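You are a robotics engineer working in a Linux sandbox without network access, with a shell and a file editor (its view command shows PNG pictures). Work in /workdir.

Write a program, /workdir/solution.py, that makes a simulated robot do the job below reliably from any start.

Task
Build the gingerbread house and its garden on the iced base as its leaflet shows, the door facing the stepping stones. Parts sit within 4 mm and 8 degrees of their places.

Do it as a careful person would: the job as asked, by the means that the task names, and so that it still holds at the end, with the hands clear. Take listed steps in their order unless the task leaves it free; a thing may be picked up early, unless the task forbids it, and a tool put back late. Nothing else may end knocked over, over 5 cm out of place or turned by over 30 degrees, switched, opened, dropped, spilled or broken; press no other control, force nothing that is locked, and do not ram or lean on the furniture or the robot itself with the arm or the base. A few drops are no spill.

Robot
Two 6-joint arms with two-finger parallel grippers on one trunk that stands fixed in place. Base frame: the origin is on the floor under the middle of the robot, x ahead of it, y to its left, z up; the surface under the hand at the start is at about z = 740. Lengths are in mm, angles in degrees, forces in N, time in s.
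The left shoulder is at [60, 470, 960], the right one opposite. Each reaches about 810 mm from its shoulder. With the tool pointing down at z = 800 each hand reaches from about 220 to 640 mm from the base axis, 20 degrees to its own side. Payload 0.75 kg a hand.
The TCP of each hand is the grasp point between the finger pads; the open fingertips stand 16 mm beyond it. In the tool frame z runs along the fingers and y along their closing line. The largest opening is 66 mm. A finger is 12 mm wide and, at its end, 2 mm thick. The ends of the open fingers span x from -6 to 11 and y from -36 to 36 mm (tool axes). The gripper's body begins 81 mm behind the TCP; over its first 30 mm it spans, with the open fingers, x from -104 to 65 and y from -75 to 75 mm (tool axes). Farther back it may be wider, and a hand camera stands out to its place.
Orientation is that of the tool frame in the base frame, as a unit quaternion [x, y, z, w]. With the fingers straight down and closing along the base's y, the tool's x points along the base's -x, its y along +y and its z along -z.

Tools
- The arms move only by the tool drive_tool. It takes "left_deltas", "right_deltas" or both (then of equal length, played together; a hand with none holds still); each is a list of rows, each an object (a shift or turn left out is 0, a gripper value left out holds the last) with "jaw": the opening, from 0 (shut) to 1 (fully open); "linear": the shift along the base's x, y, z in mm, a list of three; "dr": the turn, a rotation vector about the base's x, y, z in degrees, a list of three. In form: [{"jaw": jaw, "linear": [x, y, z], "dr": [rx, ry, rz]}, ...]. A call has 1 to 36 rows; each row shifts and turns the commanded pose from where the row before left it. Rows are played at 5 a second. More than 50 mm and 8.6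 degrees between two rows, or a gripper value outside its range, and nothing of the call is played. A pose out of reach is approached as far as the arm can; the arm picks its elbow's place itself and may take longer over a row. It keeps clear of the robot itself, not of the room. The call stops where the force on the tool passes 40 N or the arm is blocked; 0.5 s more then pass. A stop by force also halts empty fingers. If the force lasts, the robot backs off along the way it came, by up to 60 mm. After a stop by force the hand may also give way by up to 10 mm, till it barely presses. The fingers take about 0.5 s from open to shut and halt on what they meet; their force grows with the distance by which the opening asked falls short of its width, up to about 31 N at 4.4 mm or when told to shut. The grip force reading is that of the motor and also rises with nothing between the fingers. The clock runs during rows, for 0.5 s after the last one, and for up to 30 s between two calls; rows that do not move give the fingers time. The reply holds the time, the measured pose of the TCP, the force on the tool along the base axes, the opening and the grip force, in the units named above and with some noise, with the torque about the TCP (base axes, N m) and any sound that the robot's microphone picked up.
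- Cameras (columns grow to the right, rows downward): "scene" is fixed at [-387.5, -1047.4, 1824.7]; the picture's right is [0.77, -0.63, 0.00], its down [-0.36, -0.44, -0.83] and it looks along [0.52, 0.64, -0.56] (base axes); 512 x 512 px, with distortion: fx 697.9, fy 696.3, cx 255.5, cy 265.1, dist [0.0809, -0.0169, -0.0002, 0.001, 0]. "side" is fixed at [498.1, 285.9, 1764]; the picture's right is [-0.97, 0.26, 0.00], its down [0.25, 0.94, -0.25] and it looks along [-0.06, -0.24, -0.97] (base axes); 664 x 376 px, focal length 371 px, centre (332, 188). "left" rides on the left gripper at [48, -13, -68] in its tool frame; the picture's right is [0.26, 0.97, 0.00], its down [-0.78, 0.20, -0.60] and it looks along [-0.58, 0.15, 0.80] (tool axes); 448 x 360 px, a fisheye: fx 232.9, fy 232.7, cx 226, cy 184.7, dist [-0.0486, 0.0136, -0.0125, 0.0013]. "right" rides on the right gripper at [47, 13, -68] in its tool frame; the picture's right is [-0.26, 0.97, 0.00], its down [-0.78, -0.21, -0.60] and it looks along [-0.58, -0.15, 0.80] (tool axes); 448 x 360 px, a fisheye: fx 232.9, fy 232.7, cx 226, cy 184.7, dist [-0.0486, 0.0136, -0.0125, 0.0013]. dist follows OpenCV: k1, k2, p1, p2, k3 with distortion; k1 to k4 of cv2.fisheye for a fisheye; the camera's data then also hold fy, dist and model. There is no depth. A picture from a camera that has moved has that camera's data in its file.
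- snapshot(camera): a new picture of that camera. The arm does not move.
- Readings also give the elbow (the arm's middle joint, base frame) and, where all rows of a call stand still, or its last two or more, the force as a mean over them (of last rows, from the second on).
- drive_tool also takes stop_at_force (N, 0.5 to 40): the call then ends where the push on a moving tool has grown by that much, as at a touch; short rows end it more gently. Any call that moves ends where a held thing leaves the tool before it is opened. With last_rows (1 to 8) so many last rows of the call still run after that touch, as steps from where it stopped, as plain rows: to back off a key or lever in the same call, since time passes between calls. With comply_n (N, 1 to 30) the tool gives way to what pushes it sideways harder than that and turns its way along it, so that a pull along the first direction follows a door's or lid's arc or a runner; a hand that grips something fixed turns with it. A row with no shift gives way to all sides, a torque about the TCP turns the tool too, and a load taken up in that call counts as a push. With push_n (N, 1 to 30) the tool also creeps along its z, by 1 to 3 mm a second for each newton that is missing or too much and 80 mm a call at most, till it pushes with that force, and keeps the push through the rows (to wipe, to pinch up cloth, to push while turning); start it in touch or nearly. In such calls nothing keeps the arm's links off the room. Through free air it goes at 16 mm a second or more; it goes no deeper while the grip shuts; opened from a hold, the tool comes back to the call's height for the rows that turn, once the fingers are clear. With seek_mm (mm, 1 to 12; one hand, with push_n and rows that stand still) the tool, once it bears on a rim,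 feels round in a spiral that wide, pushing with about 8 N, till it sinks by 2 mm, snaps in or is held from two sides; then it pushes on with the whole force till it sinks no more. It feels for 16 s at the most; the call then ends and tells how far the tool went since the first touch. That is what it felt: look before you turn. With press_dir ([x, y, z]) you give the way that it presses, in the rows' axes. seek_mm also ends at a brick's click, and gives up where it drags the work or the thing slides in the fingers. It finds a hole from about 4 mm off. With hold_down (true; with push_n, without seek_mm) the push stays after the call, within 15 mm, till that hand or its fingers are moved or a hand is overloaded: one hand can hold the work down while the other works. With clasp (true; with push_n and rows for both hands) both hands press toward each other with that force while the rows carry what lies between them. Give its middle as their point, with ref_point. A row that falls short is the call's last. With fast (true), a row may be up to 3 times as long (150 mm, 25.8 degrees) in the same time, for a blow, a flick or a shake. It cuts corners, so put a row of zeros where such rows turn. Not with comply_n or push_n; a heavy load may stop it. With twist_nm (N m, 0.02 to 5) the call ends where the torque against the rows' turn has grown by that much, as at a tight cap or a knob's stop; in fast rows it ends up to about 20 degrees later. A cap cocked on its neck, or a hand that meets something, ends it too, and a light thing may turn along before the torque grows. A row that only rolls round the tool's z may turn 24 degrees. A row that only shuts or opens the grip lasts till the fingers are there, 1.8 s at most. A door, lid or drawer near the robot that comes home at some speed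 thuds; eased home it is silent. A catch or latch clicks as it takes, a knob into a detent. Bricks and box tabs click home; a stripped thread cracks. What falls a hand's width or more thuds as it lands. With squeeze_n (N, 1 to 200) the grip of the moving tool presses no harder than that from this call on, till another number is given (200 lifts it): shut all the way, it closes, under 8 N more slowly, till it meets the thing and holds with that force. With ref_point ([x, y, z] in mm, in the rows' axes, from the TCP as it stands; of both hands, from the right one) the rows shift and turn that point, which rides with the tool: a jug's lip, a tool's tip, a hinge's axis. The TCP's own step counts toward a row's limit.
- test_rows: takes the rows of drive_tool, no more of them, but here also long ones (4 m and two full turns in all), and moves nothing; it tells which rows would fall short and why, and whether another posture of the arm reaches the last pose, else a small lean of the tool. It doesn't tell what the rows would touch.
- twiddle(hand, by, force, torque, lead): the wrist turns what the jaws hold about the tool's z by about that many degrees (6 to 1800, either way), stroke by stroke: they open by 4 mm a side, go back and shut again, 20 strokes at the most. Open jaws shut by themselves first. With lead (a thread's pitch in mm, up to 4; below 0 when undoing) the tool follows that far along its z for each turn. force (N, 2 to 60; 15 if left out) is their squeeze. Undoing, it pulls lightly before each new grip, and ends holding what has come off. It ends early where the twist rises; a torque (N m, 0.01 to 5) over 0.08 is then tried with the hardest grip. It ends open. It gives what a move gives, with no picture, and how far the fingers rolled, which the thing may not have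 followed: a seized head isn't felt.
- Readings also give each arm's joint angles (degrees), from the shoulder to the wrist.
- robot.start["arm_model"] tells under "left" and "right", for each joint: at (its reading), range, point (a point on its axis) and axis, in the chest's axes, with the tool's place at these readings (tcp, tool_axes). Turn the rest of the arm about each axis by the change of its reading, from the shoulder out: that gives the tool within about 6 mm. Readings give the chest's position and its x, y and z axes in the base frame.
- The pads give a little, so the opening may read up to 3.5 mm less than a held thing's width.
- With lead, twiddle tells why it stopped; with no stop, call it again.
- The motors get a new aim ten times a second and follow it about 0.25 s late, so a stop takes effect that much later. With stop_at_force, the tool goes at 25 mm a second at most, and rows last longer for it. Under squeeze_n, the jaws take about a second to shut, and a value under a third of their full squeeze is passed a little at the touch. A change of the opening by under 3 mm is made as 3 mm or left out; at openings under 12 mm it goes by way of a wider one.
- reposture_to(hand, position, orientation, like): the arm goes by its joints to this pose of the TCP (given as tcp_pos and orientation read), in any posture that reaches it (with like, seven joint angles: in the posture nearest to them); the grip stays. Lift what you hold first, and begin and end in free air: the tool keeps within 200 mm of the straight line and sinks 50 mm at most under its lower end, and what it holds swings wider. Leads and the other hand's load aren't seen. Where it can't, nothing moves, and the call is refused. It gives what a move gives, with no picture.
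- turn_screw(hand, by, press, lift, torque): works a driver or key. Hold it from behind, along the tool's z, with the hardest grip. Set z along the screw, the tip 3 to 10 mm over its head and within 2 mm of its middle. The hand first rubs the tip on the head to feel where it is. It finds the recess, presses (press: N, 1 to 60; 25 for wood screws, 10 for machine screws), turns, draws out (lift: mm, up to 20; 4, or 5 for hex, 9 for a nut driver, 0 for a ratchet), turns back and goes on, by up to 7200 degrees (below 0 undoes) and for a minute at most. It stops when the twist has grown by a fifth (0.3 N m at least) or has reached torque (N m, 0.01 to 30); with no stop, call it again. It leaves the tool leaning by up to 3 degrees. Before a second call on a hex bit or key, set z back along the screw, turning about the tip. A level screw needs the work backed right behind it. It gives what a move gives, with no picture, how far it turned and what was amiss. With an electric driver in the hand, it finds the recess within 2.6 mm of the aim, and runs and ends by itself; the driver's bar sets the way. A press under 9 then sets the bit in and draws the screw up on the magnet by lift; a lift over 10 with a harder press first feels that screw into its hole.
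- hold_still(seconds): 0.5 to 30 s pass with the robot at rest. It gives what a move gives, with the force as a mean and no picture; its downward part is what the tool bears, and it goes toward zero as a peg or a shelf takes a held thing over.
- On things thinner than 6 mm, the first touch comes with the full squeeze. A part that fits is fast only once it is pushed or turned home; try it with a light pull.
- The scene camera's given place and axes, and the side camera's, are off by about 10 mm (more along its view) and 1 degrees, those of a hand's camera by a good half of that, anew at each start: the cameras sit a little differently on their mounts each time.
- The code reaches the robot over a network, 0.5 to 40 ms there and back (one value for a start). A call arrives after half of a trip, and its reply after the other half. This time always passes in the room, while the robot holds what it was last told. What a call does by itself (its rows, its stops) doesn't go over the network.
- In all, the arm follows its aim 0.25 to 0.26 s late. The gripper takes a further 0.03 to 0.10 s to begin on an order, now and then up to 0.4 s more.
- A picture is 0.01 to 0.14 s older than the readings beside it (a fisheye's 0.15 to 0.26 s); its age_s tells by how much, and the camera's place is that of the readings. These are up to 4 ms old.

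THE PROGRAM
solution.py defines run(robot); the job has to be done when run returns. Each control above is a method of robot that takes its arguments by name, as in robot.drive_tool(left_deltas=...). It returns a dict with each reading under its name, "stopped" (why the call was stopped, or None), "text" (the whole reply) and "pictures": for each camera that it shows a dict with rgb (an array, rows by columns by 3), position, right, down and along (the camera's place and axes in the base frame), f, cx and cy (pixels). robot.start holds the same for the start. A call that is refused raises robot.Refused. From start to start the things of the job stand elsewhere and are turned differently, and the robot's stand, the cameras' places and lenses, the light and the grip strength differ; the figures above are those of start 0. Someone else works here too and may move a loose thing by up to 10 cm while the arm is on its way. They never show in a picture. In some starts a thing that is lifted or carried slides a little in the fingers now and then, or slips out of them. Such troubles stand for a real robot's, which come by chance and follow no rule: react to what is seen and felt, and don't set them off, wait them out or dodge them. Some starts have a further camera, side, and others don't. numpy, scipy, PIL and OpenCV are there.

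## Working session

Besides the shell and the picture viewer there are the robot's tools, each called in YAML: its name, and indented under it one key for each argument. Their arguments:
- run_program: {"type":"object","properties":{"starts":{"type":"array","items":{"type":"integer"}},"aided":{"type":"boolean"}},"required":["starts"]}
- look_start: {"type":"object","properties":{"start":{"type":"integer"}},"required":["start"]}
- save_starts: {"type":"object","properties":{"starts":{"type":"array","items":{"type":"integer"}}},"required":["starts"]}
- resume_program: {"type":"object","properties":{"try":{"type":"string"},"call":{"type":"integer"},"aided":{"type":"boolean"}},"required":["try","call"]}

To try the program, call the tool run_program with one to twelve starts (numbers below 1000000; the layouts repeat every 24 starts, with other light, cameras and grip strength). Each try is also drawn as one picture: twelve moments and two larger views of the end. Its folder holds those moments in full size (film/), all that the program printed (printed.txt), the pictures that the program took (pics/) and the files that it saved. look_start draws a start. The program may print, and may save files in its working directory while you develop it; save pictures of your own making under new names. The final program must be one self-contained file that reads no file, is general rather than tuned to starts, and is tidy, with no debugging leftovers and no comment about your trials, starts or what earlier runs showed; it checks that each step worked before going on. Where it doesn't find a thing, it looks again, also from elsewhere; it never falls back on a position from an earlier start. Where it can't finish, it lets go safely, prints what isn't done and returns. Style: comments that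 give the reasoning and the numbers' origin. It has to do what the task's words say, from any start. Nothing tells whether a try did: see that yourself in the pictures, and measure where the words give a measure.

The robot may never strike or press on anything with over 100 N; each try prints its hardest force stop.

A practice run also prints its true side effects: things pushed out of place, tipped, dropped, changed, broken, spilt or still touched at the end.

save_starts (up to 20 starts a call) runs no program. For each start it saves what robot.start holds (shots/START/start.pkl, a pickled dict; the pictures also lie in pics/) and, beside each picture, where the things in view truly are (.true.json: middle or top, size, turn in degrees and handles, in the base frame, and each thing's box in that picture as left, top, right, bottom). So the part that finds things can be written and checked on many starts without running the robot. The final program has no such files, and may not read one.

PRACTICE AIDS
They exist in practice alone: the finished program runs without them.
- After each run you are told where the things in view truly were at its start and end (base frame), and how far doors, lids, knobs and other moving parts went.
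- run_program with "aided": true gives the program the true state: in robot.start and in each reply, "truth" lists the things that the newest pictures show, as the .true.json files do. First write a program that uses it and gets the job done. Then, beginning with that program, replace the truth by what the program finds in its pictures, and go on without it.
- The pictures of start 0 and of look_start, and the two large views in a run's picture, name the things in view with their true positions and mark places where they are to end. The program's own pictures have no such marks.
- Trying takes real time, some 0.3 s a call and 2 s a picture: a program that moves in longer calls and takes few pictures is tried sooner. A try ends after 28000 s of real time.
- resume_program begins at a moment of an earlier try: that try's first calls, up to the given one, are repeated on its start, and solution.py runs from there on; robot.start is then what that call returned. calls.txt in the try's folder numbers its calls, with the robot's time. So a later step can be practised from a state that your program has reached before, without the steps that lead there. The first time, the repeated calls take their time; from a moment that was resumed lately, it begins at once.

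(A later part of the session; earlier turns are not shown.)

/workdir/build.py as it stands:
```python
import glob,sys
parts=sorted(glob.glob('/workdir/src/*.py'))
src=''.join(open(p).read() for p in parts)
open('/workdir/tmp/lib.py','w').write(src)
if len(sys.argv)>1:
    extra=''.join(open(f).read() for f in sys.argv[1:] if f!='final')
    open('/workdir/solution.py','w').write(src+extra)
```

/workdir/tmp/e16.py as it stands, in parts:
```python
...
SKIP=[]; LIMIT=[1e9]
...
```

```bash
cd /workdir; cat > tmp/s1.py <<'E'
def setup(robot):
    LIMIT[0]=3000
    SKIP[:]=[]
E
python3 build.py tmp/dbg.py tmp/e16.py tmp/s1.py; python3 -c "import solution"; cat tmp/sv.py tmp/data.py tmp/ed.py; ls runs | tail -20; du -sh runs; df -h /workdir
```

```text
"sv.py RUN_startK i j k ... : views with the believed things drawn in"
from data import *
import sys
def overlay(v,k=2,kinds=None,things=None):
    im=cv2.resize(bgr(v),None,fx=k,fy=k,interpolation=cv2.INTER_CUBIC)
    T=things or [Thing(a,p) for a,p,_,_ in v.d['things']]
    for t in T:
        if t.kind=='leaflet' or (kinds and t.kind not in kinds): continue
        for c in EDGES[t.kind]:
            tr=Trace(v,c,t,t.pose,[o for o in T if o is not t])
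            for p in tr.pixels: cv2.circle(im,(int((p[0]+.5)*k*16-8),int((p[1]+.5)*k*16-8)),16,(255,0,0) if t.kind in HOLDERS else (0,255,0),-1,cv2.LINE_AA,4)
    return im
def crop(v,im,P,k,r):
    p=(v.project(np.array([P],float))[0]+.5)*k; return cv2.getRectSubPix(im,(2*r,2*r),(float(p[0]),float(p[1])))
def sheet(ims,cols,path='/workdir/tmp/a.png'):
    while len(ims)%cols: ims.append(ims[0]*0)
    cv2.imwrite(path,np.vstack([np.hstack(ims[i:i+cols]) for i in range(0,len(ims),cols)]))
if __name__=='__main__':
    V,L=load(sys.argv[1]); a=sys.argv[2:]; z=0
    if a[0].startswith('z'): z=float(a.pop(0)[1:])
    ims=[]
    for i in map(int,a):
        v=V[i]
        if z:
            im=overlay(v,z); held=[Thing(a,p) for a,p,_,h in v.d['things'] if h]
            P=held[0].centre if held else apply(v.pose@inverse(v.d['mount']),[0,0,45])
            im=crop(v,im,P,z,240)
        else: im=overlay(v,1.5)
        ims.append(label(im,'%d %s'%(i,v.d['arm'])))
    sheet(ims,min(len(ims),3 if z else 2))
from vt1 import *
def load(path):
    L=pickle.load(open(path if path.endswith('.pkl') else f'/workdir/runs/{path}/log.pkl','rb')); out=[]
    for d in L['views']:
        p={**d['pic'],'rgb':cv2.imdecode(d['pic']['rgb'],1)}
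        v=View(p,d['pose'],d['hands']); v.balance=d['balance']; v.d=d; out.append(v)
    return out,L
def label(im,t):
    im=np.ascontiguousarray(im); cv2.putText(im,str(t),(4,14),0,.5,(0,255,255),1,cv2.LINE_AA); return im
def bgr(v): return np.uint8(v.rgb[...,::-1])
NAMES={'iced base':'base','side wall':'wall','footed tree half':'footed tree','pointed tree half':'pointed tree','door gable':'door gable','window gable':'window gable','chocolate fence':'fence','lollipop':'lollipop','roof panel':'roof'}
def true_things(tr,G=np.eye(4)):
    out=[]
    for t in tr:
        k=NAMES[t['name']]; th=Thing(k,np.eye(4)); th.raw=t
        th.pose=G@flat(*t['centre'][:2],t['yaw'],t['centre'][2])@shift(*-th.middle); out.append(th)
    return out
def start_truth(k):
    import glob
    best={}
    for f in glob.glob(f'/workdir/shots/{k%24}/pics/*.true.json'):
        T=json.load(open(f))['things']
        if len(T)>len(best): best=T
    return best
def scene(run,k):
    V,L=load(f'{run}_start{k}'); tr=start_truth(k); mine=[t for t in V[-1].d['things'] if t[0]=='base'][0][1]
    G=mine@inverse(true_things(tr)[0].pose); return V,true_things(tr,G),G
def recal(V):
    "early views get the final calibration"
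    for v in V:
        last=[w for w in V if w.d['arm']==v.d['arm']][-1].d
        v.pose=Chain(v.d['arm']).forward(v.d['reading']+last['zero'])@last['mount']; v.balance=last['balance']
def mosaic(views,level=TABLE,cell=1.6,others=(),f=lambda v:v.rgb[...,::-1]):
    xs,ys=span(150,860,cell),span(-600,560,cell)
    ground=np.stack(np.broadcast_arrays(xs[::-1,None],ys[::-1],level),-1); tot=1e-9; acc=0
    for v in views:
        c=ground[::4,::4]; w=((v.eye[2]-level)*250/norm(c-v.eye)**2)**4*v.shows(c.reshape(-1,3),others).reshape(c.shape[:2])
        w,px=(cv2.warpAffine(np.float32(a),np.eye(2,3)*4,ground.shape[1::-1],borderMode=cv2.BORDER_REPLICATE) for a in (w,v.project(c)))
        w=w**2; tot=tot+w[...,None]; acc=acc+w[...,None]*sample(np.ascontiguousarray(f(v)),px)
    return np.uint8(acc/tot)
STEM={k:(860-2*(y-356*(k//3)),560-2*(x-581*(k%3))) for k,(x,y) in enumerate([(441,189),(883,237),(1419,286),(406,459),(1010,438),(1560,603),(285,986),(1045,823),(1614,964),(452,1331),(1016,1172),(1578,1318)])}
def zoom(v,im,P,r=20,k=4):
    p=v.project(np.array([P],float))[0]; return cv2.resize(cv2.getRectSubPix(im,(2*r,2*r),(float(p[0]),float(p[1]))),None,fx=k,fy=k,interpolation=cv2.INTER_NEAREST)
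def sub(p,a,b,n=1):
    p='/workdir/src/'+p; s=open(p).read(); assert a in s,(p,a); open(p,'w').write(s.replace(a,b) if n==0 else s.replace(a,b,n))
def between(p,a,b,new):
    "replace from the start of a up to the start of b (b=None: to the end)"
    p='/workdir/src/'+p; s=open(p).read(); i=s.index(a); j=len(s) if b is None else s.index(b,i+1); open(p,'w').write(s[:i]+new+s[j:])
021_start16
021_start17
021_start18
021_start19
021_start20
021_start21
021_start22
021_start23
022_start13
022_start14
022_start17
022_start20
023_start13
023_start17
024_start13
024_start14
024_start17
024_start20
024_start3
024_start5
1.5G	runs
Filesystem      Size  Used Avail Use% Mounted on
/dev/vda        252G  3.0G   79G   4% /
```

run_program:
  starts: [0,1,2,3,4,5,6,7,8,9,13,16]
  aided: true

```text
start 0: the program ran to its end; ended at 2066 s after 1342 calls; force stops 1, the hardest at 40 N; side effects: house fir low2 broken; house pop1 broken; house cap is still touched; picture: runs/025_start0/film.png
truly, at the start (base frame, mm): iced base middle [505.0, 56.0, 749.0], turned 179.0 degrees; side wall middle [463.0, 319.0, 775.0], turned -86.0 degrees; footed tree half middle [378.0, 357.0, 779.0], turned -86.0 degrees; pointed tree half middle [385.0, 268.0, 782.0], turned -86.0 degrees; side wall middle [504.0, 322.0, 775.0], turned -86.0 degrees; footed tree half middle [426.0, 271.0, 779.0], turned -86.0 degrees; pointed tree half middle [419.0, 361.0, 782.0], turned -86.0 degrees; door gable middle [586.0, 329.0, 791.0], turned -86.0 degrees; window gable middle [545.0, 325.0, 791.0], turned -86.0 degrees; chocolate fence middle [336.0, 375.0, 764.0], turned -86.0 degrees; chocolate fence middle [341.0, 309.0, 764.0], turned -86.0 degrees; chocolate fence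 middle [346.0, 244.0, 764.0], turned -86.0 degrees; lollipop middle [394.0, -201.0, 776.0], turned -178.0 degrees; roof panel middle [557.0, -132.0, 755.0], turned -6.0 degrees; lollipop middle [552.0, -277.0, 747.0], turned 61.0 degrees; roof panel middle [700.0, -283.0, 755.0], turned -146.0 degrees
truly, at the end (base frame, mm): iced base middle [363.0, 33.0, 749.0], turned -177.0 degrees; side wall middle [442.0, 9.0, 779.0], turned -88.0 degrees; footed tree half middle [272.0, 46.0, 782.0], turned -177.0 degrees; pointed tree half middle [273.0, 46.0, 795.0], turned -87.0 degrees; side wall middle [358.0, 5.0, 779.0], turned -88.0 degrees; footed tree half middle [276.0, -30.0, 777.0], turned 3.0 degrees; pointed tree half middle [276.0, -30.0, 795.0], turned 93.0 degrees; door gable middle [399.0, 46.0, 803.0], turned 3.0 degrees; window gable middle [401.0, -34.0, 803.0], turned 3.0 degrees; chocolate fence middle [333.0, 375.0, 764.0], turned -86.0 degrees; chocolate fence middle [338.0, 310.0, 764.0], turned -86.0 degrees; chocolate fence middle [343.0, 244.0, 764.0], turned -86.0 degrees; lollipop middle [445.0, 92.0, 775.0], turned 158.0 degrees; roof panel middle [363.0, 6.0, 832.0], turned -178.0 degrees; lollipop middle [357.0, 86.0, 776.0], turned 25.0 degrees; roof panel middle [437.0, 9.0, 832.0], turned 2.0 degrees
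Looking again: the roof is no longer where it was.
Looking again: the left arm was stopped: stopped in row 3 (left hand): the force on the tool passed its limit at 40 N (the readings are from after the stop); the commanded pose is now the measured one.
Looking again: no free spot for the cap.
Looking again: no free spot for the cap.
Looking again: no free spot for the cap.
Looking again: no free spot for the cap.
Looking again: no free spot for the cap.
Looking again: no free spot for the cap.
Looking again: no free spot for the cap.
Looking again: no free spot for the cap.
Looking again: no free spot for the cap.
Looking again: no free spot for the cap.
Looking again: no free spot for the cap.

start 1: the program ran to its end; ended at 1559 s after 943 calls; force stops 0; side effects: none; picture: runs/025_start1/film.png
truly, at the start (base frame, mm): iced base middle [556.0, 67.0, 749.0], turned 174.0 degrees; side wall middle [495.0, 310.0, 775.0], turned -91.0 degrees; footed tree half middle [413.0, 356.0, 779.0], turned -91.0 degrees; pointed tree half middle [412.0, 266.0, 782.0], turned -91.0 degrees; side wall middle [536.0, 310.0, 775.0], turned -91.0 degrees; footed tree half middle [453.0, 265.0, 779.0], turned -91.0 degrees; pointed tree half middle [454.0, 355.0, 782.0], turned -91.0 degrees; door gable middle [618.0, 309.0, 791.0], turned -91.0 degrees; window gable middle [577.0, 309.0, 791.0], turned -91.0 degrees; chocolate fence middle [372.0, 377.0, 764.0], turned -91.0 degrees; chocolate fence middle [372.0, 311.0, 764.0], turned -91.0 degrees; chocolate fence middle [371.0, 245.0, 764.0], turned -91.0 degrees; lollipop middle [375.0, -121.0, 747.0], turned 175.0 degrees; roof panel middle [223.0, -213.0, 755.0], turned -25.0 degrees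; lollipop middle [308.0, -15.0, 747.0], turned 91.0 degrees; roof panel middle [768.0, -276.0, 755.0], turned -113.0 degrees
truly, at the end (base frame, mm): iced base middle [353.0, 67.0, 749.0], turned 178.0 degrees; side wall middle [429.0, 37.0, 779.0], turned -91.0 degrees; footed tree half middle [413.0, 356.0, 779.0], turned -91.0 degrees; pointed tree half middle [412.0, 266.0, 782.0], turned -91.0 degrees; side wall middle [346.0, 38.0, 779.0], turned -92.0 degrees; footed tree half middle [453.0, 265.0, 779.0], turned -91.0 degrees; pointed tree half middle [454.0, 355.0, 782.0], turned -91.0 degrees; door gable middle [618.0, 309.0, 791.0], turned -91.0 degrees; window gable middle [386.0, -3.0, 803.0], turned -1.0 degrees; chocolate fence middle [372.0, 377.0, 764.0], turned -91.0 degrees; chocolate fence middle [372.0, 311.0, 764.0], turned -91.0 degrees; chocolate fence middle [371.0, 245.0, 764.0], turned -91.0 degrees; lollipop middle [375.0, -121.0, 747.0], turned 175.0 degrees; roof panel middle [223.0, -213.0, 755.0], turned -25.0 degrees; lollipop middle [313.0, -115.0, 747.0], turned 56.0 degrees; roof panel middle [768.0, -276.0, 755.0], turned -113.0 degrees
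Looking again: no door gable can be found.
Looking again: no door gable can be found.
Looking again: no door gable can be found.
Looking again: no door gable can be found.
Looking again: no door gable can be found.
Looking again: no door gable can be found.
Looking again: no door gable can be found.
Looking again: no door gable can be found.
Looking again: no door gable can be found.
Looking again: no door gable can be found.
Looking again: no door gable can be found.
Looking again: no door gable can be found.

start 2: the program ran to its end; ended at 702 s after 453 calls; force stops 0; side effects: none; picture: runs/025_start2/film.png
truly, at the start (base frame, mm): iced base middle [472.0, 41.0, 749.0], turned 86.0 degrees; side wall middle [464.0, 318.0, 775.0], turned -89.0 degrees; footed tree half middle [382.0, 362.0, 779.0], turned -89.0 degrees; pointed tree half middle [383.0, 272.0, 782.0], turned -89.0 degrees; side wall middle [505.0, 319.0, 775.0], turned -89.0 degrees; footed tree half middle [424.0, 273.0, 779.0], turned -89.0 degrees; pointed tree half middle [423.0, 363.0, 782.0], turned -89.0 degrees; door gable middle [587.0, 320.0, 791.0], turned -89.0 degrees; window gable middle [546.0, 319.0, 791.0], turned -89.0 degrees; chocolate fence middle [340.0, 382.0, 764.0], turned -89.0 degrees; chocolate fence middle [341.0, 316.0, 764.0], turned -89.0 degrees; chocolate fence middle [342.0, 250.0, 764.0], turned -89.0 degrees; lollipop middle [747.0, -249.0, 747.0], turned -103.0 degrees; roof panel middle [555.0, -223.0, 755.0], turned -10.0 degrees; lollipop middle [632.0, -54.0, 747.0], turned -4.0 degrees; roof panel middle [658.0, -200.0, 755.0], turned 0.0 degrees
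truly, at the end (base frame, mm): iced base middle [472.0, 41.0, 749.0], turned 86.0 degrees; side wall middle [464.0, 318.0, 775.0], turned -89.0 degrees; footed tree half middle [382.0, 362.0, 779.0], turned -89.0 degrees; pointed tree half middle [383.0, 272.0, 782.0], turned -89.0 degrees; side wall middle [505.0, 319.0, 775.0], turned -89.0 degrees; footed tree half middle [424.0, 273.0, 779.0], turned -89.0 degrees; pointed tree half middle [423.0, 363.0, 782.0], turned -89.0 degrees; door gable middle [587.0, 320.0, 791.0], turned -89.0 degrees; window gable middle [546.0, 319.0, 791.0], turned -89.0 degrees; chocolate fence middle [340.0, 382.0, 764.0], turned -89.0 degrees; chocolate fence middle [341.0, 316.0, 764.0], turned -89.0 degrees; chocolate fence middle [342.0, 250.0, 764.0], turned -89.0 degrees; lollipop middle [747.0, -249.0, 747.0], turned -103.0 degrees; roof panel middle [555.0, -223.0, 755.0], turned -10.0 degrees; lollipop middle [632.0, -54.0, 747.0], turned -4.0 degrees; roof panel middle [658.0, -200.0, 755.0], turned 0.0 degrees
Looking again: no fence can be reached.
Looking again: no fence can be reached.
Looking again: no fence can be reached.
Looking again: no fence can be reached.
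Looking again: no fence can be reached.
Looking again: no fence can be reached.
Looking again: no fence can be reached.
Looking again: no fence can be reached.
Looking again: no fence can be reached.
Looking again: no fence can be reached.
Looking again: no fence can be reached.
Looking again: no fence can be reached.

start 3: the program ran to its end; ended at 3035 s after 2288 calls; force stops 1, the hardest at 47 N; side effects: house fir low1 is still touched; picture: runs/025_start3/film.png
truly, at the start (base frame, mm): iced base middle [449.0, 77.0, 749.0], turned 180.0 degrees; side wall middle [467.0, 318.0, 775.0], turned -89.0 degrees; footed tree half middle [384.0, 361.0, 779.0], turned -89.0 degrees; pointed tree half middle [386.0, 271.0, 782.0], turned -89.0 degrees; side wall middle [508.0, 319.0, 775.0], turned -89.0 degrees; footed tree half middle [427.0, 272.0, 779.0], turned -89.0 degrees; pointed tree half middle [425.0, 362.0, 782.0], turned -89.0 degrees; door gable middle [590.0, 321.0, 791.0], turned -89.0 degrees; window gable middle [549.0, 320.0, 791.0], turned -89.0 degrees; chocolate fence middle [342.0, 381.0, 764.0], turned -89.0 degrees; chocolate fence middle [344.0, 315.0, 764.0], turned -89.0 degrees; chocolate fence middle [345.0, 249.0, 764.0], turned -89.0 degrees; lollipop middle [361.0, -136.0, 747.0], turned 164.0 degrees; roof panel middle [554.0, -166.0, 755.0], turned 14.0 degrees; lollipop middle [281.0, -287.0, 747.0], turned 37.0 degrees; roof panel middle [731.0, -183.0, 755.0], turned -8.0 degrees
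truly, at the end (base frame, mm): iced base middle [374.0, 24.0, 749.0], turned -178.0 degrees; side wall middle [452.0, 0.0, 779.0], turned -87.0 degrees; footed tree half middle [296.0, 297.0, 984.0], turned -36.0 degrees; pointed tree half middle [285.0, -37.0, 795.0], turned -178.0 degrees; side wall middle [368.0, -4.0, 779.0], turned -87.0 degrees; footed tree half middle [316.0, 248.0, 779.0], turned -63.0 degrees; pointed tree half middle [266.0, 324.0, 782.0], turned -63.0 degrees; door gable middle [408.0, 38.0, 803.0], turned 2.0 degrees; window gable middle [411.0, -43.0, 803.0], turned 2.0 degrees; chocolate fence middle [188.0, 308.0, 764.0], turned -63.0 degrees; chocolate fence middle [218.0, 249.0, 764.0], turned -63.0 degrees; chocolate fence middle [248.0, 190.0, 764.0], turned -63.0 degrees; lollipop middle [361.0, -136.0, 747.0], turned 164.0 degrees; roof panel middle [372.0, -1.0, 832.0], turned -178.0 degrees; lollipop middle [281.0, -287.0, 747.0], turned 37.0 degrees; roof panel middle [446.0, 1.0, 832.0], turned 2.0 degrees
Looking again: the window gable does not go in.
Looking again: the window gable does not go in.
Looking again: the window gable does not go in.
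Looking again: the window gable does not go in.
Looking again: the door gable is no longer where it was.
Looking again: no door gable can be found.
Looking again: no door gable can be found.
Looking again: no door gable can be found.
Looking again: no door gable can be found.
Looking again: no door gable can be found.
Looking again: the footed tree is no longer where it was.
Looking again: the footed tree is no longer where it was.
Looking again: the footed tree is no longer where it was.
Looking again: the footed tree does not go in.

start 4: the program ran to its end; ended at 1661 s after 1003 calls; force stops 1, the hardest at 40 N; side effects: none; picture: runs/025_start4/film.png
truly, at the start (base frame, mm): iced base middle [506.0, 42.0, 749.0], turned 92.0 degrees; side wall middle [536.0, 318.0, 775.0], turned -81.0 degrees; footed tree half middle [449.0, 350.0, 779.0], turned -81.0 degrees; pointed tree half middle [462.0, 261.0, 782.0], turned -81.0 degrees; side wall middle [577.0, 324.0, 775.0], turned -81.0 degrees; footed tree half middle [503.0, 267.0, 779.0], turned -81.0 degrees; pointed tree half middle [489.0, 356.0, 782.0], turned -81.0 degrees; door gable middle [658.0, 336.0, 791.0], turned -81.0 degrees; window gable middle [617.0, 330.0, 791.0], turned -81.0 degrees; chocolate fence middle [405.0, 364.0, 764.0], turned -81.0 degrees; chocolate fence middle [415.0, 299.0, 764.0], turned -81.0 degrees; chocolate fence middle [425.0, 234.0, 764.0], turned -81.0 degrees; lollipop middle [324.0, -1.0, 747.0], turned 147.0 degrees; roof panel middle [547.0, -183.0, 755.0], turned -24.0 degrees; lollipop middle [680.0, -104.0, 747.0], turned -105.0 degrees; roof panel middle [658.0, -200.0, 755.0], turned 0.0 degrees
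truly, at the end (base frame, mm): iced base middle [349.0, 41.0, 749.0], turned 94.0 degrees; side wall middle [327.0, -38.0, 779.0], turned 4.0 degrees; footed tree half middle [449.0, 350.0, 779.0], turned -81.0 degrees; pointed tree half middle [462.0, 261.0, 782.0], turned -81.0 degrees; side wall middle [321.0, 45.0, 779.0], turned 4.0 degrees; footed tree half middle [503.0, 267.0, 779.0], turned -81.0 degrees; pointed tree half middle [489.0, 356.0, 782.0], turned -81.0 degrees; door gable middle [658.0, 336.0, 791.0], turned -81.0 degrees; window gable middle [285.0, 0.0, 803.0], turned -86.0 degrees; chocolate fence middle [405.0, 364.0, 764.0], turned -81.0 degrees; chocolate fence middle [415.0, 299.0, 764.0], turned -81.0 degrees; chocolate fence middle [425.0, 234.0, 764.0], turned -81.0 degrees; lollipop middle [313.0, 249.0, 747.0], turned -56.0 degrees; roof panel middle [547.0, -183.0, 755.0], turned -24.0 degrees; lollipop middle [680.0, -104.0, 747.0], turned -105.0 degrees; roof panel middle [658.0, -200.0, 755.0], turned 0.0 degrees
Looking again: the left arm was stopped: stopped in row 4 (left hand): the force on the tool passed its limit at 40 N (the readings are from after the stop); the commanded pose is now the measured one.
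Looking again: no door gable can be found.
Looking again: no door gable can be found.
Looking again: no door gable can be found.
Looking again: no door gable can be found.
Looking again: no door gable can be found.
Looking again: no door gable can be found.
Looking again: no door gable can be found.
Looking again: no door gable can be found.
Looking again: no door gable can be found.
Looking again: no door gable can be found.
Looking again: no door gable can be found.
Looking again: no door gable can be found.

start 5: the program ran to its end; ended at 1444 s after 946 calls; force stops 0; side effects: none; picture: runs/025_start5/film.png
truly, at the start (base frame, mm): iced base middle [544.0, 73.0, 749.0], turned -89.0 degrees; side wall middle [486.0, 367.0, 775.0], turned -90.0 degrees; footed tree half middle [403.0, 411.0, 779.0], turned -90.0 degrees; pointed tree half middle [404.0, 321.0, 782.0], turned -90.0 degrees; side wall middle [527.0, 367.0, 775.0], turned -90.0 degrees; footed tree half middle [445.0, 322.0, 779.0], turned -90.0 degrees; pointed tree half middle [444.0, 412.0, 782.0], turned -90.0 degrees; door gable middle [609.0, 368.0, 791.0], turned -90.0 degrees; window gable middle [568.0, 368.0, 791.0], turned -90.0 degrees; chocolate fence middle [362.0, 432.0, 764.0], turned -90.0 degrees; chocolate fence middle [363.0, 366.0, 764.0], turned -90.0 degrees; chocolate fence middle [363.0, 300.0, 764.0], turned -90.0 degrees; lollipop middle [368.0, 126.0, 747.0], turned 61.0 degrees; roof panel middle [553.0, -154.0, 755.0], turned 2.0 degrees; lollipop middle [402.0, 184.0, 747.0], turned -169.0 degrees; roof panel middle [675.0, -192.0, 755.0], turned 6.0 degrees
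truly, at the end (base frame, mm): iced base middle [330.0, 69.0, 749.0], turned -92.0 degrees; side wall middle [361.0, 144.0, 779.0], turned 178.0 degrees; footed tree half middle [403.0, 411.0, 779.0], turned -90.0 degrees; pointed tree half middle [404.0, 321.0, 782.0], turned -90.0 degrees; side wall middle [357.0, 59.0, 779.0], turned -2.0 degrees; footed tree half middle [445.0, 322.0, 779.0], turned -90.0 degrees; pointed tree half middle [444.0, 412.0, 782.0], turned -90.0 degrees; door gable middle [319.0, 103.0, 803.0], turned 87.0 degrees; window gable middle [400.0, 100.0, 803.0], turned -92.0 degrees; chocolate fence middle [362.0, 432.0, 764.0], turned -90.0 degrees; chocolate fence middle [363.0, 366.0, 764.0], turned -90.0 degrees; chocolate fence middle [363.0, 300.0, 764.0], turned -90.0 degrees; lollipop middle [231.0, -107.0, 747.0], turned 82.0 degrees; roof panel middle [355.0, 60.0, 835.0], turned -92.0 degrees; lollipop middle [280.0, 263.0, 747.0], turned 155.0 degrees; roof panel middle [360.0, 138.0, 832.0], turned 88.0 degrees
Looking again: the roof is no longer where it was.
Looking again: the candy stick is not at its place.
Looking again: no candy stick can be reached.
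Looking again: no candy stick can be reached.
Looking again: no candy stick can be reached.
Looking again: no candy stick can be reached.
Looking again: no candy stick can be reached.
Looking again: no candy stick can be reached.
Looking again: no candy stick can be reached.
Looking again: no candy stick can be reached.
Looking again: no candy stick can be reached.
Looking again: no candy stick can be reached.
Looking again: no candy stick can be reached.

start 6: the program ran to its end; ended at 1228 s after 918 calls; force stops 2, the hardest at 40 N; side effects: none; picture: runs/025_start6/film.png
truly, at the start (base frame, mm): iced base middle [509.0, 30.0, 749.0], turned -94.0 degrees; side wall middle [462.0, 342.0, 775.0], turned -94.0 degrees; footed tree half middle [383.0, 393.0, 779.0], turned -94.0 degrees; pointed tree half middle [377.0, 303.0, 782.0], turned -94.0 degrees; side wall middle [503.0, 339.0, 775.0], turned -94.0 degrees; footed tree half middle [418.0, 300.0, 779.0], turned -94.0 degrees; pointed tree half middle [424.0, 390.0, 782.0], turned -94.0 degrees; door gable middle [584.0, 334.0, 791.0], turned -94.0 degrees; window gable middle [544.0, 337.0, 791.0], turned -94.0 degrees; chocolate fence middle [343.0, 416.0, 764.0], turned -94.0 degrees; chocolate fence middle [339.0, 351.0, 764.0], turned -94.0 degrees; chocolate fence middle [335.0, 285.0, 764.0], turned -94.0 degrees; lollipop middle [582.0, -364.0, 741.0], turned 166.0 degrees; roof panel middle [578.0, -215.0, 755.0], turned -5.0 degrees; lollipop middle [325.0, -135.0, 747.0], turned 176.0 degrees; roof panel middle [722.0, -279.0, 755.0], turned -111.0 degrees
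truly, at the end (base frame, mm): iced base middle [416.0, 56.0, 749.0], turned -97.0 degrees; side wall middle [462.0, 342.0, 775.0], turned -94.0 degrees; footed tree half middle [383.0, 393.0, 779.0], turned -94.0 degrees; pointed tree half middle [377.0, 303.0, 782.0], turned -94.0 degrees; side wall middle [503.0, 339.0, 775.0], turned -94.0 degrees; footed tree half middle [418.0, 300.0, 779.0], turned -94.0 degrees; pointed tree half middle [424.0, 390.0, 782.0], turned -94.0 degrees; door gable middle [584.0, 334.0, 791.0], turned -94.0 degrees; window gable middle [544.0, 337.0, 791.0], turned -94.0 degrees; chocolate fence middle [343.0, 416.0, 764.0], turned -94.0 degrees; chocolate fence middle [339.0, 351.0, 764.0], turned -94.0 degrees; chocolate fence middle [335.0, 285.0, 764.0], turned -94.0 degrees; lollipop middle [582.0, -364.0, 741.0], turned 166.0 degrees; roof panel middle [578.0, -215.0, 755.0], turned -5.0 degrees; lollipop middle [325.0, -135.0, 747.0], turned 176.0 degrees; roof panel middle [722.0, -279.0, 755.0], turned -111.0 degrees
Looking again: no free way for the left arm.
Looking again: the iced base was not found.
Looking again: the iced base was not found.
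Looking again: the base is no longer where it was.
Looking again: the iced base was not found.
Looking again: the iced base was not found.
Looking again: no place to look from.
Looking again: no free way for the left arm.
Looking again: no free way for the left arm.
Looking again: no free way for the left arm.
Looking again: no free way for the left arm.

start 7: the program ran to its end; ended at 2052 s after 1382 calls; force stops 0; side effects: house cap is still touched; picture: runs/025_start7/film.png
truly, at the start (base frame, mm): iced base middle [552.0, -20.0, 749.0], turned 22.0 degrees; side wall middle [570.0, 287.0, 775.0], turned -81.0 degrees; footed tree half middle [482.0, 319.0, 779.0], turned -81.0 degrees; pointed tree half middle [496.0, 230.0, 782.0], turned -81.0 degrees; side wall middle [610.0, 294.0, 775.0], turned -81.0 degrees; footed tree half middle [536.0, 237.0, 779.0], turned -81.0 degrees; pointed tree half middle [522.0, 326.0, 782.0], turned -81.0 degrees; door gable middle [691.0, 306.0, 791.0], turned -81.0 degrees; window gable middle [651.0, 300.0, 791.0], turned -81.0 degrees; chocolate fence middle [438.0, 334.0, 764.0], turned -81.0 degrees; chocolate fence middle [448.0, 269.0, 764.0], turned -81.0 degrees; chocolate fence middle [458.0, 204.0, 764.0], turned -81.0 degrees; lollipop middle [590.0, -344.0, 747.0], turned 9.0 degrees; roof panel middle [615.0, -239.0, 755.0], turned 0.0 degrees; lollipop middle [322.0, -270.0, 747.0], turned 114.0 degrees; roof panel middle [708.0, -266.0, 755.0], turned -1.0 degrees
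truly, at the end (base frame, mm): iced base middle [385.0, -13.0, 749.0], turned 31.0 degrees; side wall middle [305.0, -28.0, 779.0], turned -59.0 degrees; footed tree half middle [472.0, 18.0, 782.0], turned -149.0 degrees; pointed tree half middle [473.0, 17.0, 795.0], turned -59.0 degrees; side wall middle [376.0, 15.0, 779.0], turned -59.0 degrees; footed tree half middle [434.0, 82.0, 782.0], turned 31.0 degrees; pointed tree half middle [435.0, 81.0, 795.0], turned 121.0 degrees; door gable middle [361.0, -41.0, 803.0], turned -148.0 degrees; window gable middle [320.0, 28.0, 803.0], turned -149.0 degrees; chocolate fence middle [322.0, 330.0, 764.0], turned -79.0 degrees; chocolate fence middle [334.0, 265.0, 764.0], turned -79.0 degrees; chocolate fence middle [347.0, 200.0, 764.0], turned -79.0 degrees; lollipop middle [339.0, -102.0, 776.0], turned -166.0 degrees; roof panel middle [372.0, 15.0, 833.0], turned 31.0 degrees; lollipop middle [412.0, -55.0, 776.0], turned 166.0 degrees; roof panel middle [310.0, -27.0, 833.0], turned -150.0 degrees
Looking again: the right arm was stopped: stopped in row 8 (right hand): the held thing left the tool; the commanded pose is now the measured one.
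Looking again: no free spot for the cap.
Looking again: no free spot for the cap.
Looking again: no free spot for the cap.
Looking again: no free spot for the cap.
Looking again: no free spot for the cap.
Looking again: no free spot for the cap.
Looking again: no free spot for the cap.
Looking again: no free spot for the cap.
Looking again: no free spot for the cap.
Looking again: no free spot for the cap.

start 8: the program ran to its end; ended at 2037 s after 1330 calls; force stops 0; side effects: none; picture: runs/025_start8/film.png
truly, at the start (base frame, mm): iced base middle [552.0, -70.0, 749.0], turned -90.0 degrees; side wall middle [539.0, 187.0, 775.0], turned -89.0 degrees; footed tree half middle [456.0, 231.0, 779.0], turned -89.0 degrees; pointed tree half middle [457.0, 141.0, 782.0], turned -89.0 degrees; side wall middle [580.0, 187.0, 775.0], turned -89.0 degrees; footed tree half middle [498.0, 141.0, 779.0], turned -89.0 degrees; pointed tree half middle [497.0, 231.0, 782.0], turned -89.0 degrees; door gable middle [662.0, 189.0, 791.0], turned -89.0 degrees; window gable middle [621.0, 188.0, 791.0], turned -89.0 degrees; chocolate fence middle [415.0, 251.0, 764.0], turned -89.0 degrees; chocolate fence middle [416.0, 185.0, 764.0], turned -89.0 degrees; chocolate fence middle [417.0, 119.0, 764.0], turned -89.0 degrees; lollipop middle [568.0, -312.0, 747.0], turned 21.0 degrees; roof panel middle [334.0, -48.0, 755.0], turned 63.0 degrees; lollipop middle [336.0, -193.0, 748.0], turned -59.0 degrees; roof panel middle [675.0, -340.0, 755.0], turned 12.0 degrees
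truly, at the end (base frame, mm): iced base middle [356.0, -68.0, 749.0], turned -90.0 degrees; side wall middle [383.0, 9.0, 779.0], turned 1.0 degrees; footed tree half middle [324.0, -157.0, 780.0], turned 90.0 degrees; pointed tree half middle [374.0, -157.0, 798.0], turned 1.0 degrees; side wall middle [384.0, -74.0, 779.0], turned 0.0 degrees; footed tree half middle [416.0, -157.0, 783.0], turned -90.0 degrees; pointed tree half middle [416.0, -155.0, 795.0], turned 0.0 degrees; door gable middle [343.0, -33.0, 803.0], turned -90.0 degrees; window gable middle [423.0, -32.0, 803.0], turned -90.0 degrees; chocolate fence middle [274.0, 246.0, 764.0], turned -88.0 degrees; chocolate fence middle [276.0, 180.0, 764.0], turned -88.0 degrees; chocolate fence middle [279.0, 114.0, 764.0], turned -88.0 degrees; lollipop middle [568.0, -312.0, 747.0], turned 21.0 degrees; roof panel middle [384.0, -70.0, 832.0], turned -90.0 degrees; lollipop middle [537.0, -420.0, 747.0], turned 79.0 degrees; roof panel middle [385.0, 4.0, 832.0], turned 90.0 degrees
Looking again: the pointed tree is not at its place.
Looking again: no pointed tree can be found.
Looking again: no pointed tree can be found.
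Looking again: no pointed tree can be found.
Looking again: no pointed tree can be found.
Looking again: no pointed tree can be found.
Looking again: no pointed tree can be found.
Looking again: no pointed tree can be found.
Looking again: no pointed tree can be found.
Looking again: no pointed tree can be found.
Looking again: no pointed tree can be found.
Looking again: no pointed tree can be found.

start 9: the program ran to its end; ended at 2334 s after 1392 calls; force stops 1, the hardest at 40 N; side effects: house fir up1 is still touched; picture: runs/025_start9/film.png
truly, at the start (base frame, mm): iced base middle [447.0, -7.0, 749.0], turned 178.0 degrees; side wall middle [533.0, 222.0, 775.0], turned -88.0 degrees; footed tree half middle [449.0, 264.0, 779.0], turned -88.0 degrees; pointed tree half middle [452.0, 174.0, 782.0], turned -88.0 degrees; side wall middle [574.0, 223.0, 775.0], turned -88.0 degrees; footed tree half middle [493.0, 175.0, 779.0], turned -88.0 degrees; pointed tree half middle [490.0, 265.0, 782.0], turned -88.0 degrees; door gable middle [656.0, 226.0, 791.0], turned -88.0 degrees; window gable middle [615.0, 224.0, 791.0], turned -88.0 degrees; chocolate fence middle [408.0, 283.0, 764.0], turned -88.0 degrees; chocolate fence middle [410.0, 218.0, 764.0], turned -88.0 degrees; chocolate fence middle [412.0, 152.0, 764.0], turned -88.0 degrees; lollipop middle [309.0, -244.0, 747.0], turned 160.0 degrees; roof panel middle [561.0, -233.0, 755.0], turned 1.0 degrees; lollipop middle [383.0, -214.0, 747.0], turned 15.0 degrees; roof panel middle [687.0, -319.0, 755.0], turned 160.0 degrees
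truly, at the end (base frame, mm): iced base middle [351.0, -3.0, 749.0], turned 175.0 degrees; side wall middle [342.0, -29.0, 779.0], turned -95.0 degrees; footed tree half middle [264.0, -18.0, 760.0], turned 174.0 degrees; pointed tree half middle [263.0, -161.0, 932.0], turned 150.0 degrees; side wall middle [425.0, -36.0, 779.0], turned -95.0 degrees; footed tree half middle [257.0, -53.0, 782.0], turned 175.0 degrees; pointed tree half middle [257.0, -54.0, 795.0], turned 81.0 degrees; door gable middle [387.0, 7.0, 803.0], turned -5.0 degrees; window gable middle [380.0, -73.0, 803.0], turned -5.0 degrees; chocolate fence middle [287.0, 280.0, 764.0], turned -87.0 degrees; chocolate fence middle [289.0, 214.0, 764.0], turned -87.0 degrees; chocolate fence middle [292.0, 148.0, 764.0], turned -87.0 degrees; lollipop middle [309.0, -244.0, 747.0], turned 160.0 degrees; roof panel middle [347.0, -28.0, 832.0], turned 175.0 degrees; lollipop middle [383.0, -214.0, 747.0], turned 15.0 degrees; roof panel middle [421.0, -34.0, 832.0], turned -5.0 degrees
Looking again: the right arm was stopped: stopped in row 3 (right hand): the force on the tool passed its limit at 40 N (the readings are from after the stop); the commanded pose is now the measured one.
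Looking again: the footed tree is no longer where it was.
Looking again: the pointed tree was missed.
Looking again: the pointed tree was missed.
Looking again: the pointed tree was missed.
Looking again: no free way for the left arm.
Looking again: no free way for the left arm.
Looking again: no free way for the left arm.
Looking again: no free way for the left arm.
Looking again: no free way for the left arm.
Looking again: no free way for the left arm.
Looking again: no free way for the left arm.
Looking again: no free way for the left arm.

start 13: the program ran to its end; ended at 1807 s after 899 calls; force stops 0; side effects: house gable back is still touched; picture: runs/025_start13/film.png
truly, at the start (base frame, mm): iced base middle [527.0, -49.0, 749.0], turned -179.0 degrees; side wall middle [532.0, 215.0, 775.0], turned -103.0 degrees; footed tree half middle [462.0, 277.0, 779.0], turned -103.0 degrees; pointed tree half middle [442.0, 189.0, 782.0], turned -103.0 degrees; side wall middle [572.0, 206.0, 775.0], turned -103.0 degrees; footed tree half middle [482.0, 180.0, 779.0], turned -103.0 degrees; pointed tree half middle [502.0, 268.0, 782.0], turned -103.0 degrees; door gable middle [652.0, 187.0, 791.0], turned -103.0 degrees; window gable middle [612.0, 196.0, 791.0], turned -103.0 degrees; chocolate fence middle [427.0, 306.0, 764.0], turned -103.0 degrees; chocolate fence middle [412.0, 242.0, 764.0], turned -103.0 degrees; chocolate fence middle [397.0, 177.0, 764.0], turned -103.0 degrees; lollipop middle [307.0, -306.0, 747.0], turned 15.0 degrees; roof panel middle [545.0, -286.0, 755.0], turned -16.0 degrees; lollipop middle [348.0, -72.0, 747.0], turned -28.0 degrees; roof panel middle [661.0, -316.0, 755.0], turned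 4.0 degrees
truly, at the end (base frame, mm): iced base middle [393.0, -27.0, 749.0], turned 180.0 degrees; side wall middle [470.0, -55.0, 779.0], turned -91.0 degrees; footed tree half middle [324.0, 271.0, 779.0], turned -100.0 degrees; pointed tree half middle [298.0, 184.0, 782.0], turned -100.0 degrees; side wall middle [386.0, -55.0, 779.0], turned -90.0 degrees; footed tree half middle [339.0, 177.0, 779.0], turned -100.0 degrees; pointed tree half middle [365.0, 264.0, 782.0], turned -100.0 degrees; door gable middle [506.0, 193.0, 791.0], turned -100.0 degrees; window gable middle [350.0, 154.0, 922.0], turned -94.0 degrees; chocolate fence middle [283.0, 300.0, 764.0], turned -100.0 degrees; chocolate fence middle [271.0, 235.0, 764.0], turned -100.0 degrees; chocolate fence middle [260.0, 169.0, 764.0], turned -100.0 degrees; lollipop middle [307.0, -306.0, 747.0], turned 15.0 degrees; roof panel middle [545.0, -286.0, 755.0], turned -16.0 degrees; lollipop middle [281.0, -187.0, 747.0], turned 89.0 degrees; roof panel middle [661.0, -316.0, 755.0], turned 4.0 degrees
Looking again: the window gable was missed.
Looking again: the window gable was missed.
Looking again: the window gable was missed.
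Looking again: the window gable was missed.
Looking again: no free way for the right arm.
Looking again: no free way for the right arm.
Looking again: no free way for the right arm.
Looking again: no free way for the right arm.
Looking again: no free way for the right arm.
Looking again: no free way for the right arm.
Looking again: no free way for the right arm.
Looking again: no free way for the right arm.

start 16: the program ran to its end; ended at 893 s after 572 calls; force stops 0; side effects: none; picture: runs/025_start16/film.png
truly, at the start (base frame, mm): iced base middle [632.0, -109.0, 749.0], turned -96.0 degrees; side wall middle [566.0, 185.0, 775.0], turned -86.0 degrees; footed tree half middle [482.0, 224.0, 779.0], turned -86.0 degrees; pointed tree half middle [487.0, 135.0, 782.0], turned -86.0 degrees; side wall middle [607.0, 187.0, 775.0], turned -86.0 degrees; footed tree half middle [528.0, 137.0, 779.0], turned -86.0 degrees; pointed tree half middle [523.0, 227.0, 782.0], turned -86.0 degrees; door gable middle [689.0, 192.0, 791.0], turned -86.0 degrees; window gable middle [648.0, 190.0, 791.0], turned -86.0 degrees; chocolate fence middle [439.0, 243.0, 764.0], turned -86.0 degrees; chocolate fence middle [444.0, 177.0, 764.0], turned -86.0 degrees; chocolate fence middle [448.0, 111.0, 764.0], turned -86.0 degrees; lollipop middle [308.0, -168.0, 747.0], turned -97.0 degrees; roof panel middle [610.0, -433.0, 755.0], turned 89.0 degrees; lollipop middle [425.0, -163.0, 747.0], turned 28.0 degrees; roof panel middle [770.0, -415.0, 755.0], turned 165.0 degrees
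truly, at the end (base frame, mm): iced base middle [632.0, -109.0, 749.0], turned -96.0 degrees; side wall middle [405.0, 183.0, 775.0], turned -85.0 degrees; footed tree half middle [314.0, 220.0, 779.0], turned -85.0 degrees; pointed tree half middle [321.0, 130.0, 782.0], turned -85.0 degrees; side wall middle [446.0, 186.0, 775.0], turned -85.0 degrees; footed tree half middle [372.0, 135.0, 779.0], turned -85.0 degrees; pointed tree half middle [355.0, 224.0, 782.0], turned -85.0 degrees; door gable middle [520.0, 193.0, 791.0], turned -85.0 degrees; window gable middle [487.0, 190.0, 791.0], turned -85.0 degrees; chocolate fence middle [277.0, 238.0, 764.0], turned -85.0 degrees; chocolate fence middle [282.0, 172.0, 764.0], turned -85.0 degrees; chocolate fence middle [288.0, 106.0, 764.0], turned -85.0 degrees; lollipop middle [391.0, -282.0, 747.0], turned 112.0 degrees; roof panel middle [610.0, -433.0, 755.0], turned 89.0 degrees; lollipop middle [593.0, -326.0, 747.0], turned 180.0 degrees; roof panel middle [770.0, -415.0, 755.0], turned 165.0 degrees
Looking again: no fence can be reached.
Looking again: no fence can be reached.
Looking again: no fence can be reached.
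Looking again: no fence can be reached.
Looking again: no fence can be reached.
Looking again: no fence can be reached.
Looking again: no fence can be reached.
Looking again: no fence can be reached.
Looking again: no fence can be reached.
Looking again: no fence can be reached.
Looking again: no fence can be reached.
```

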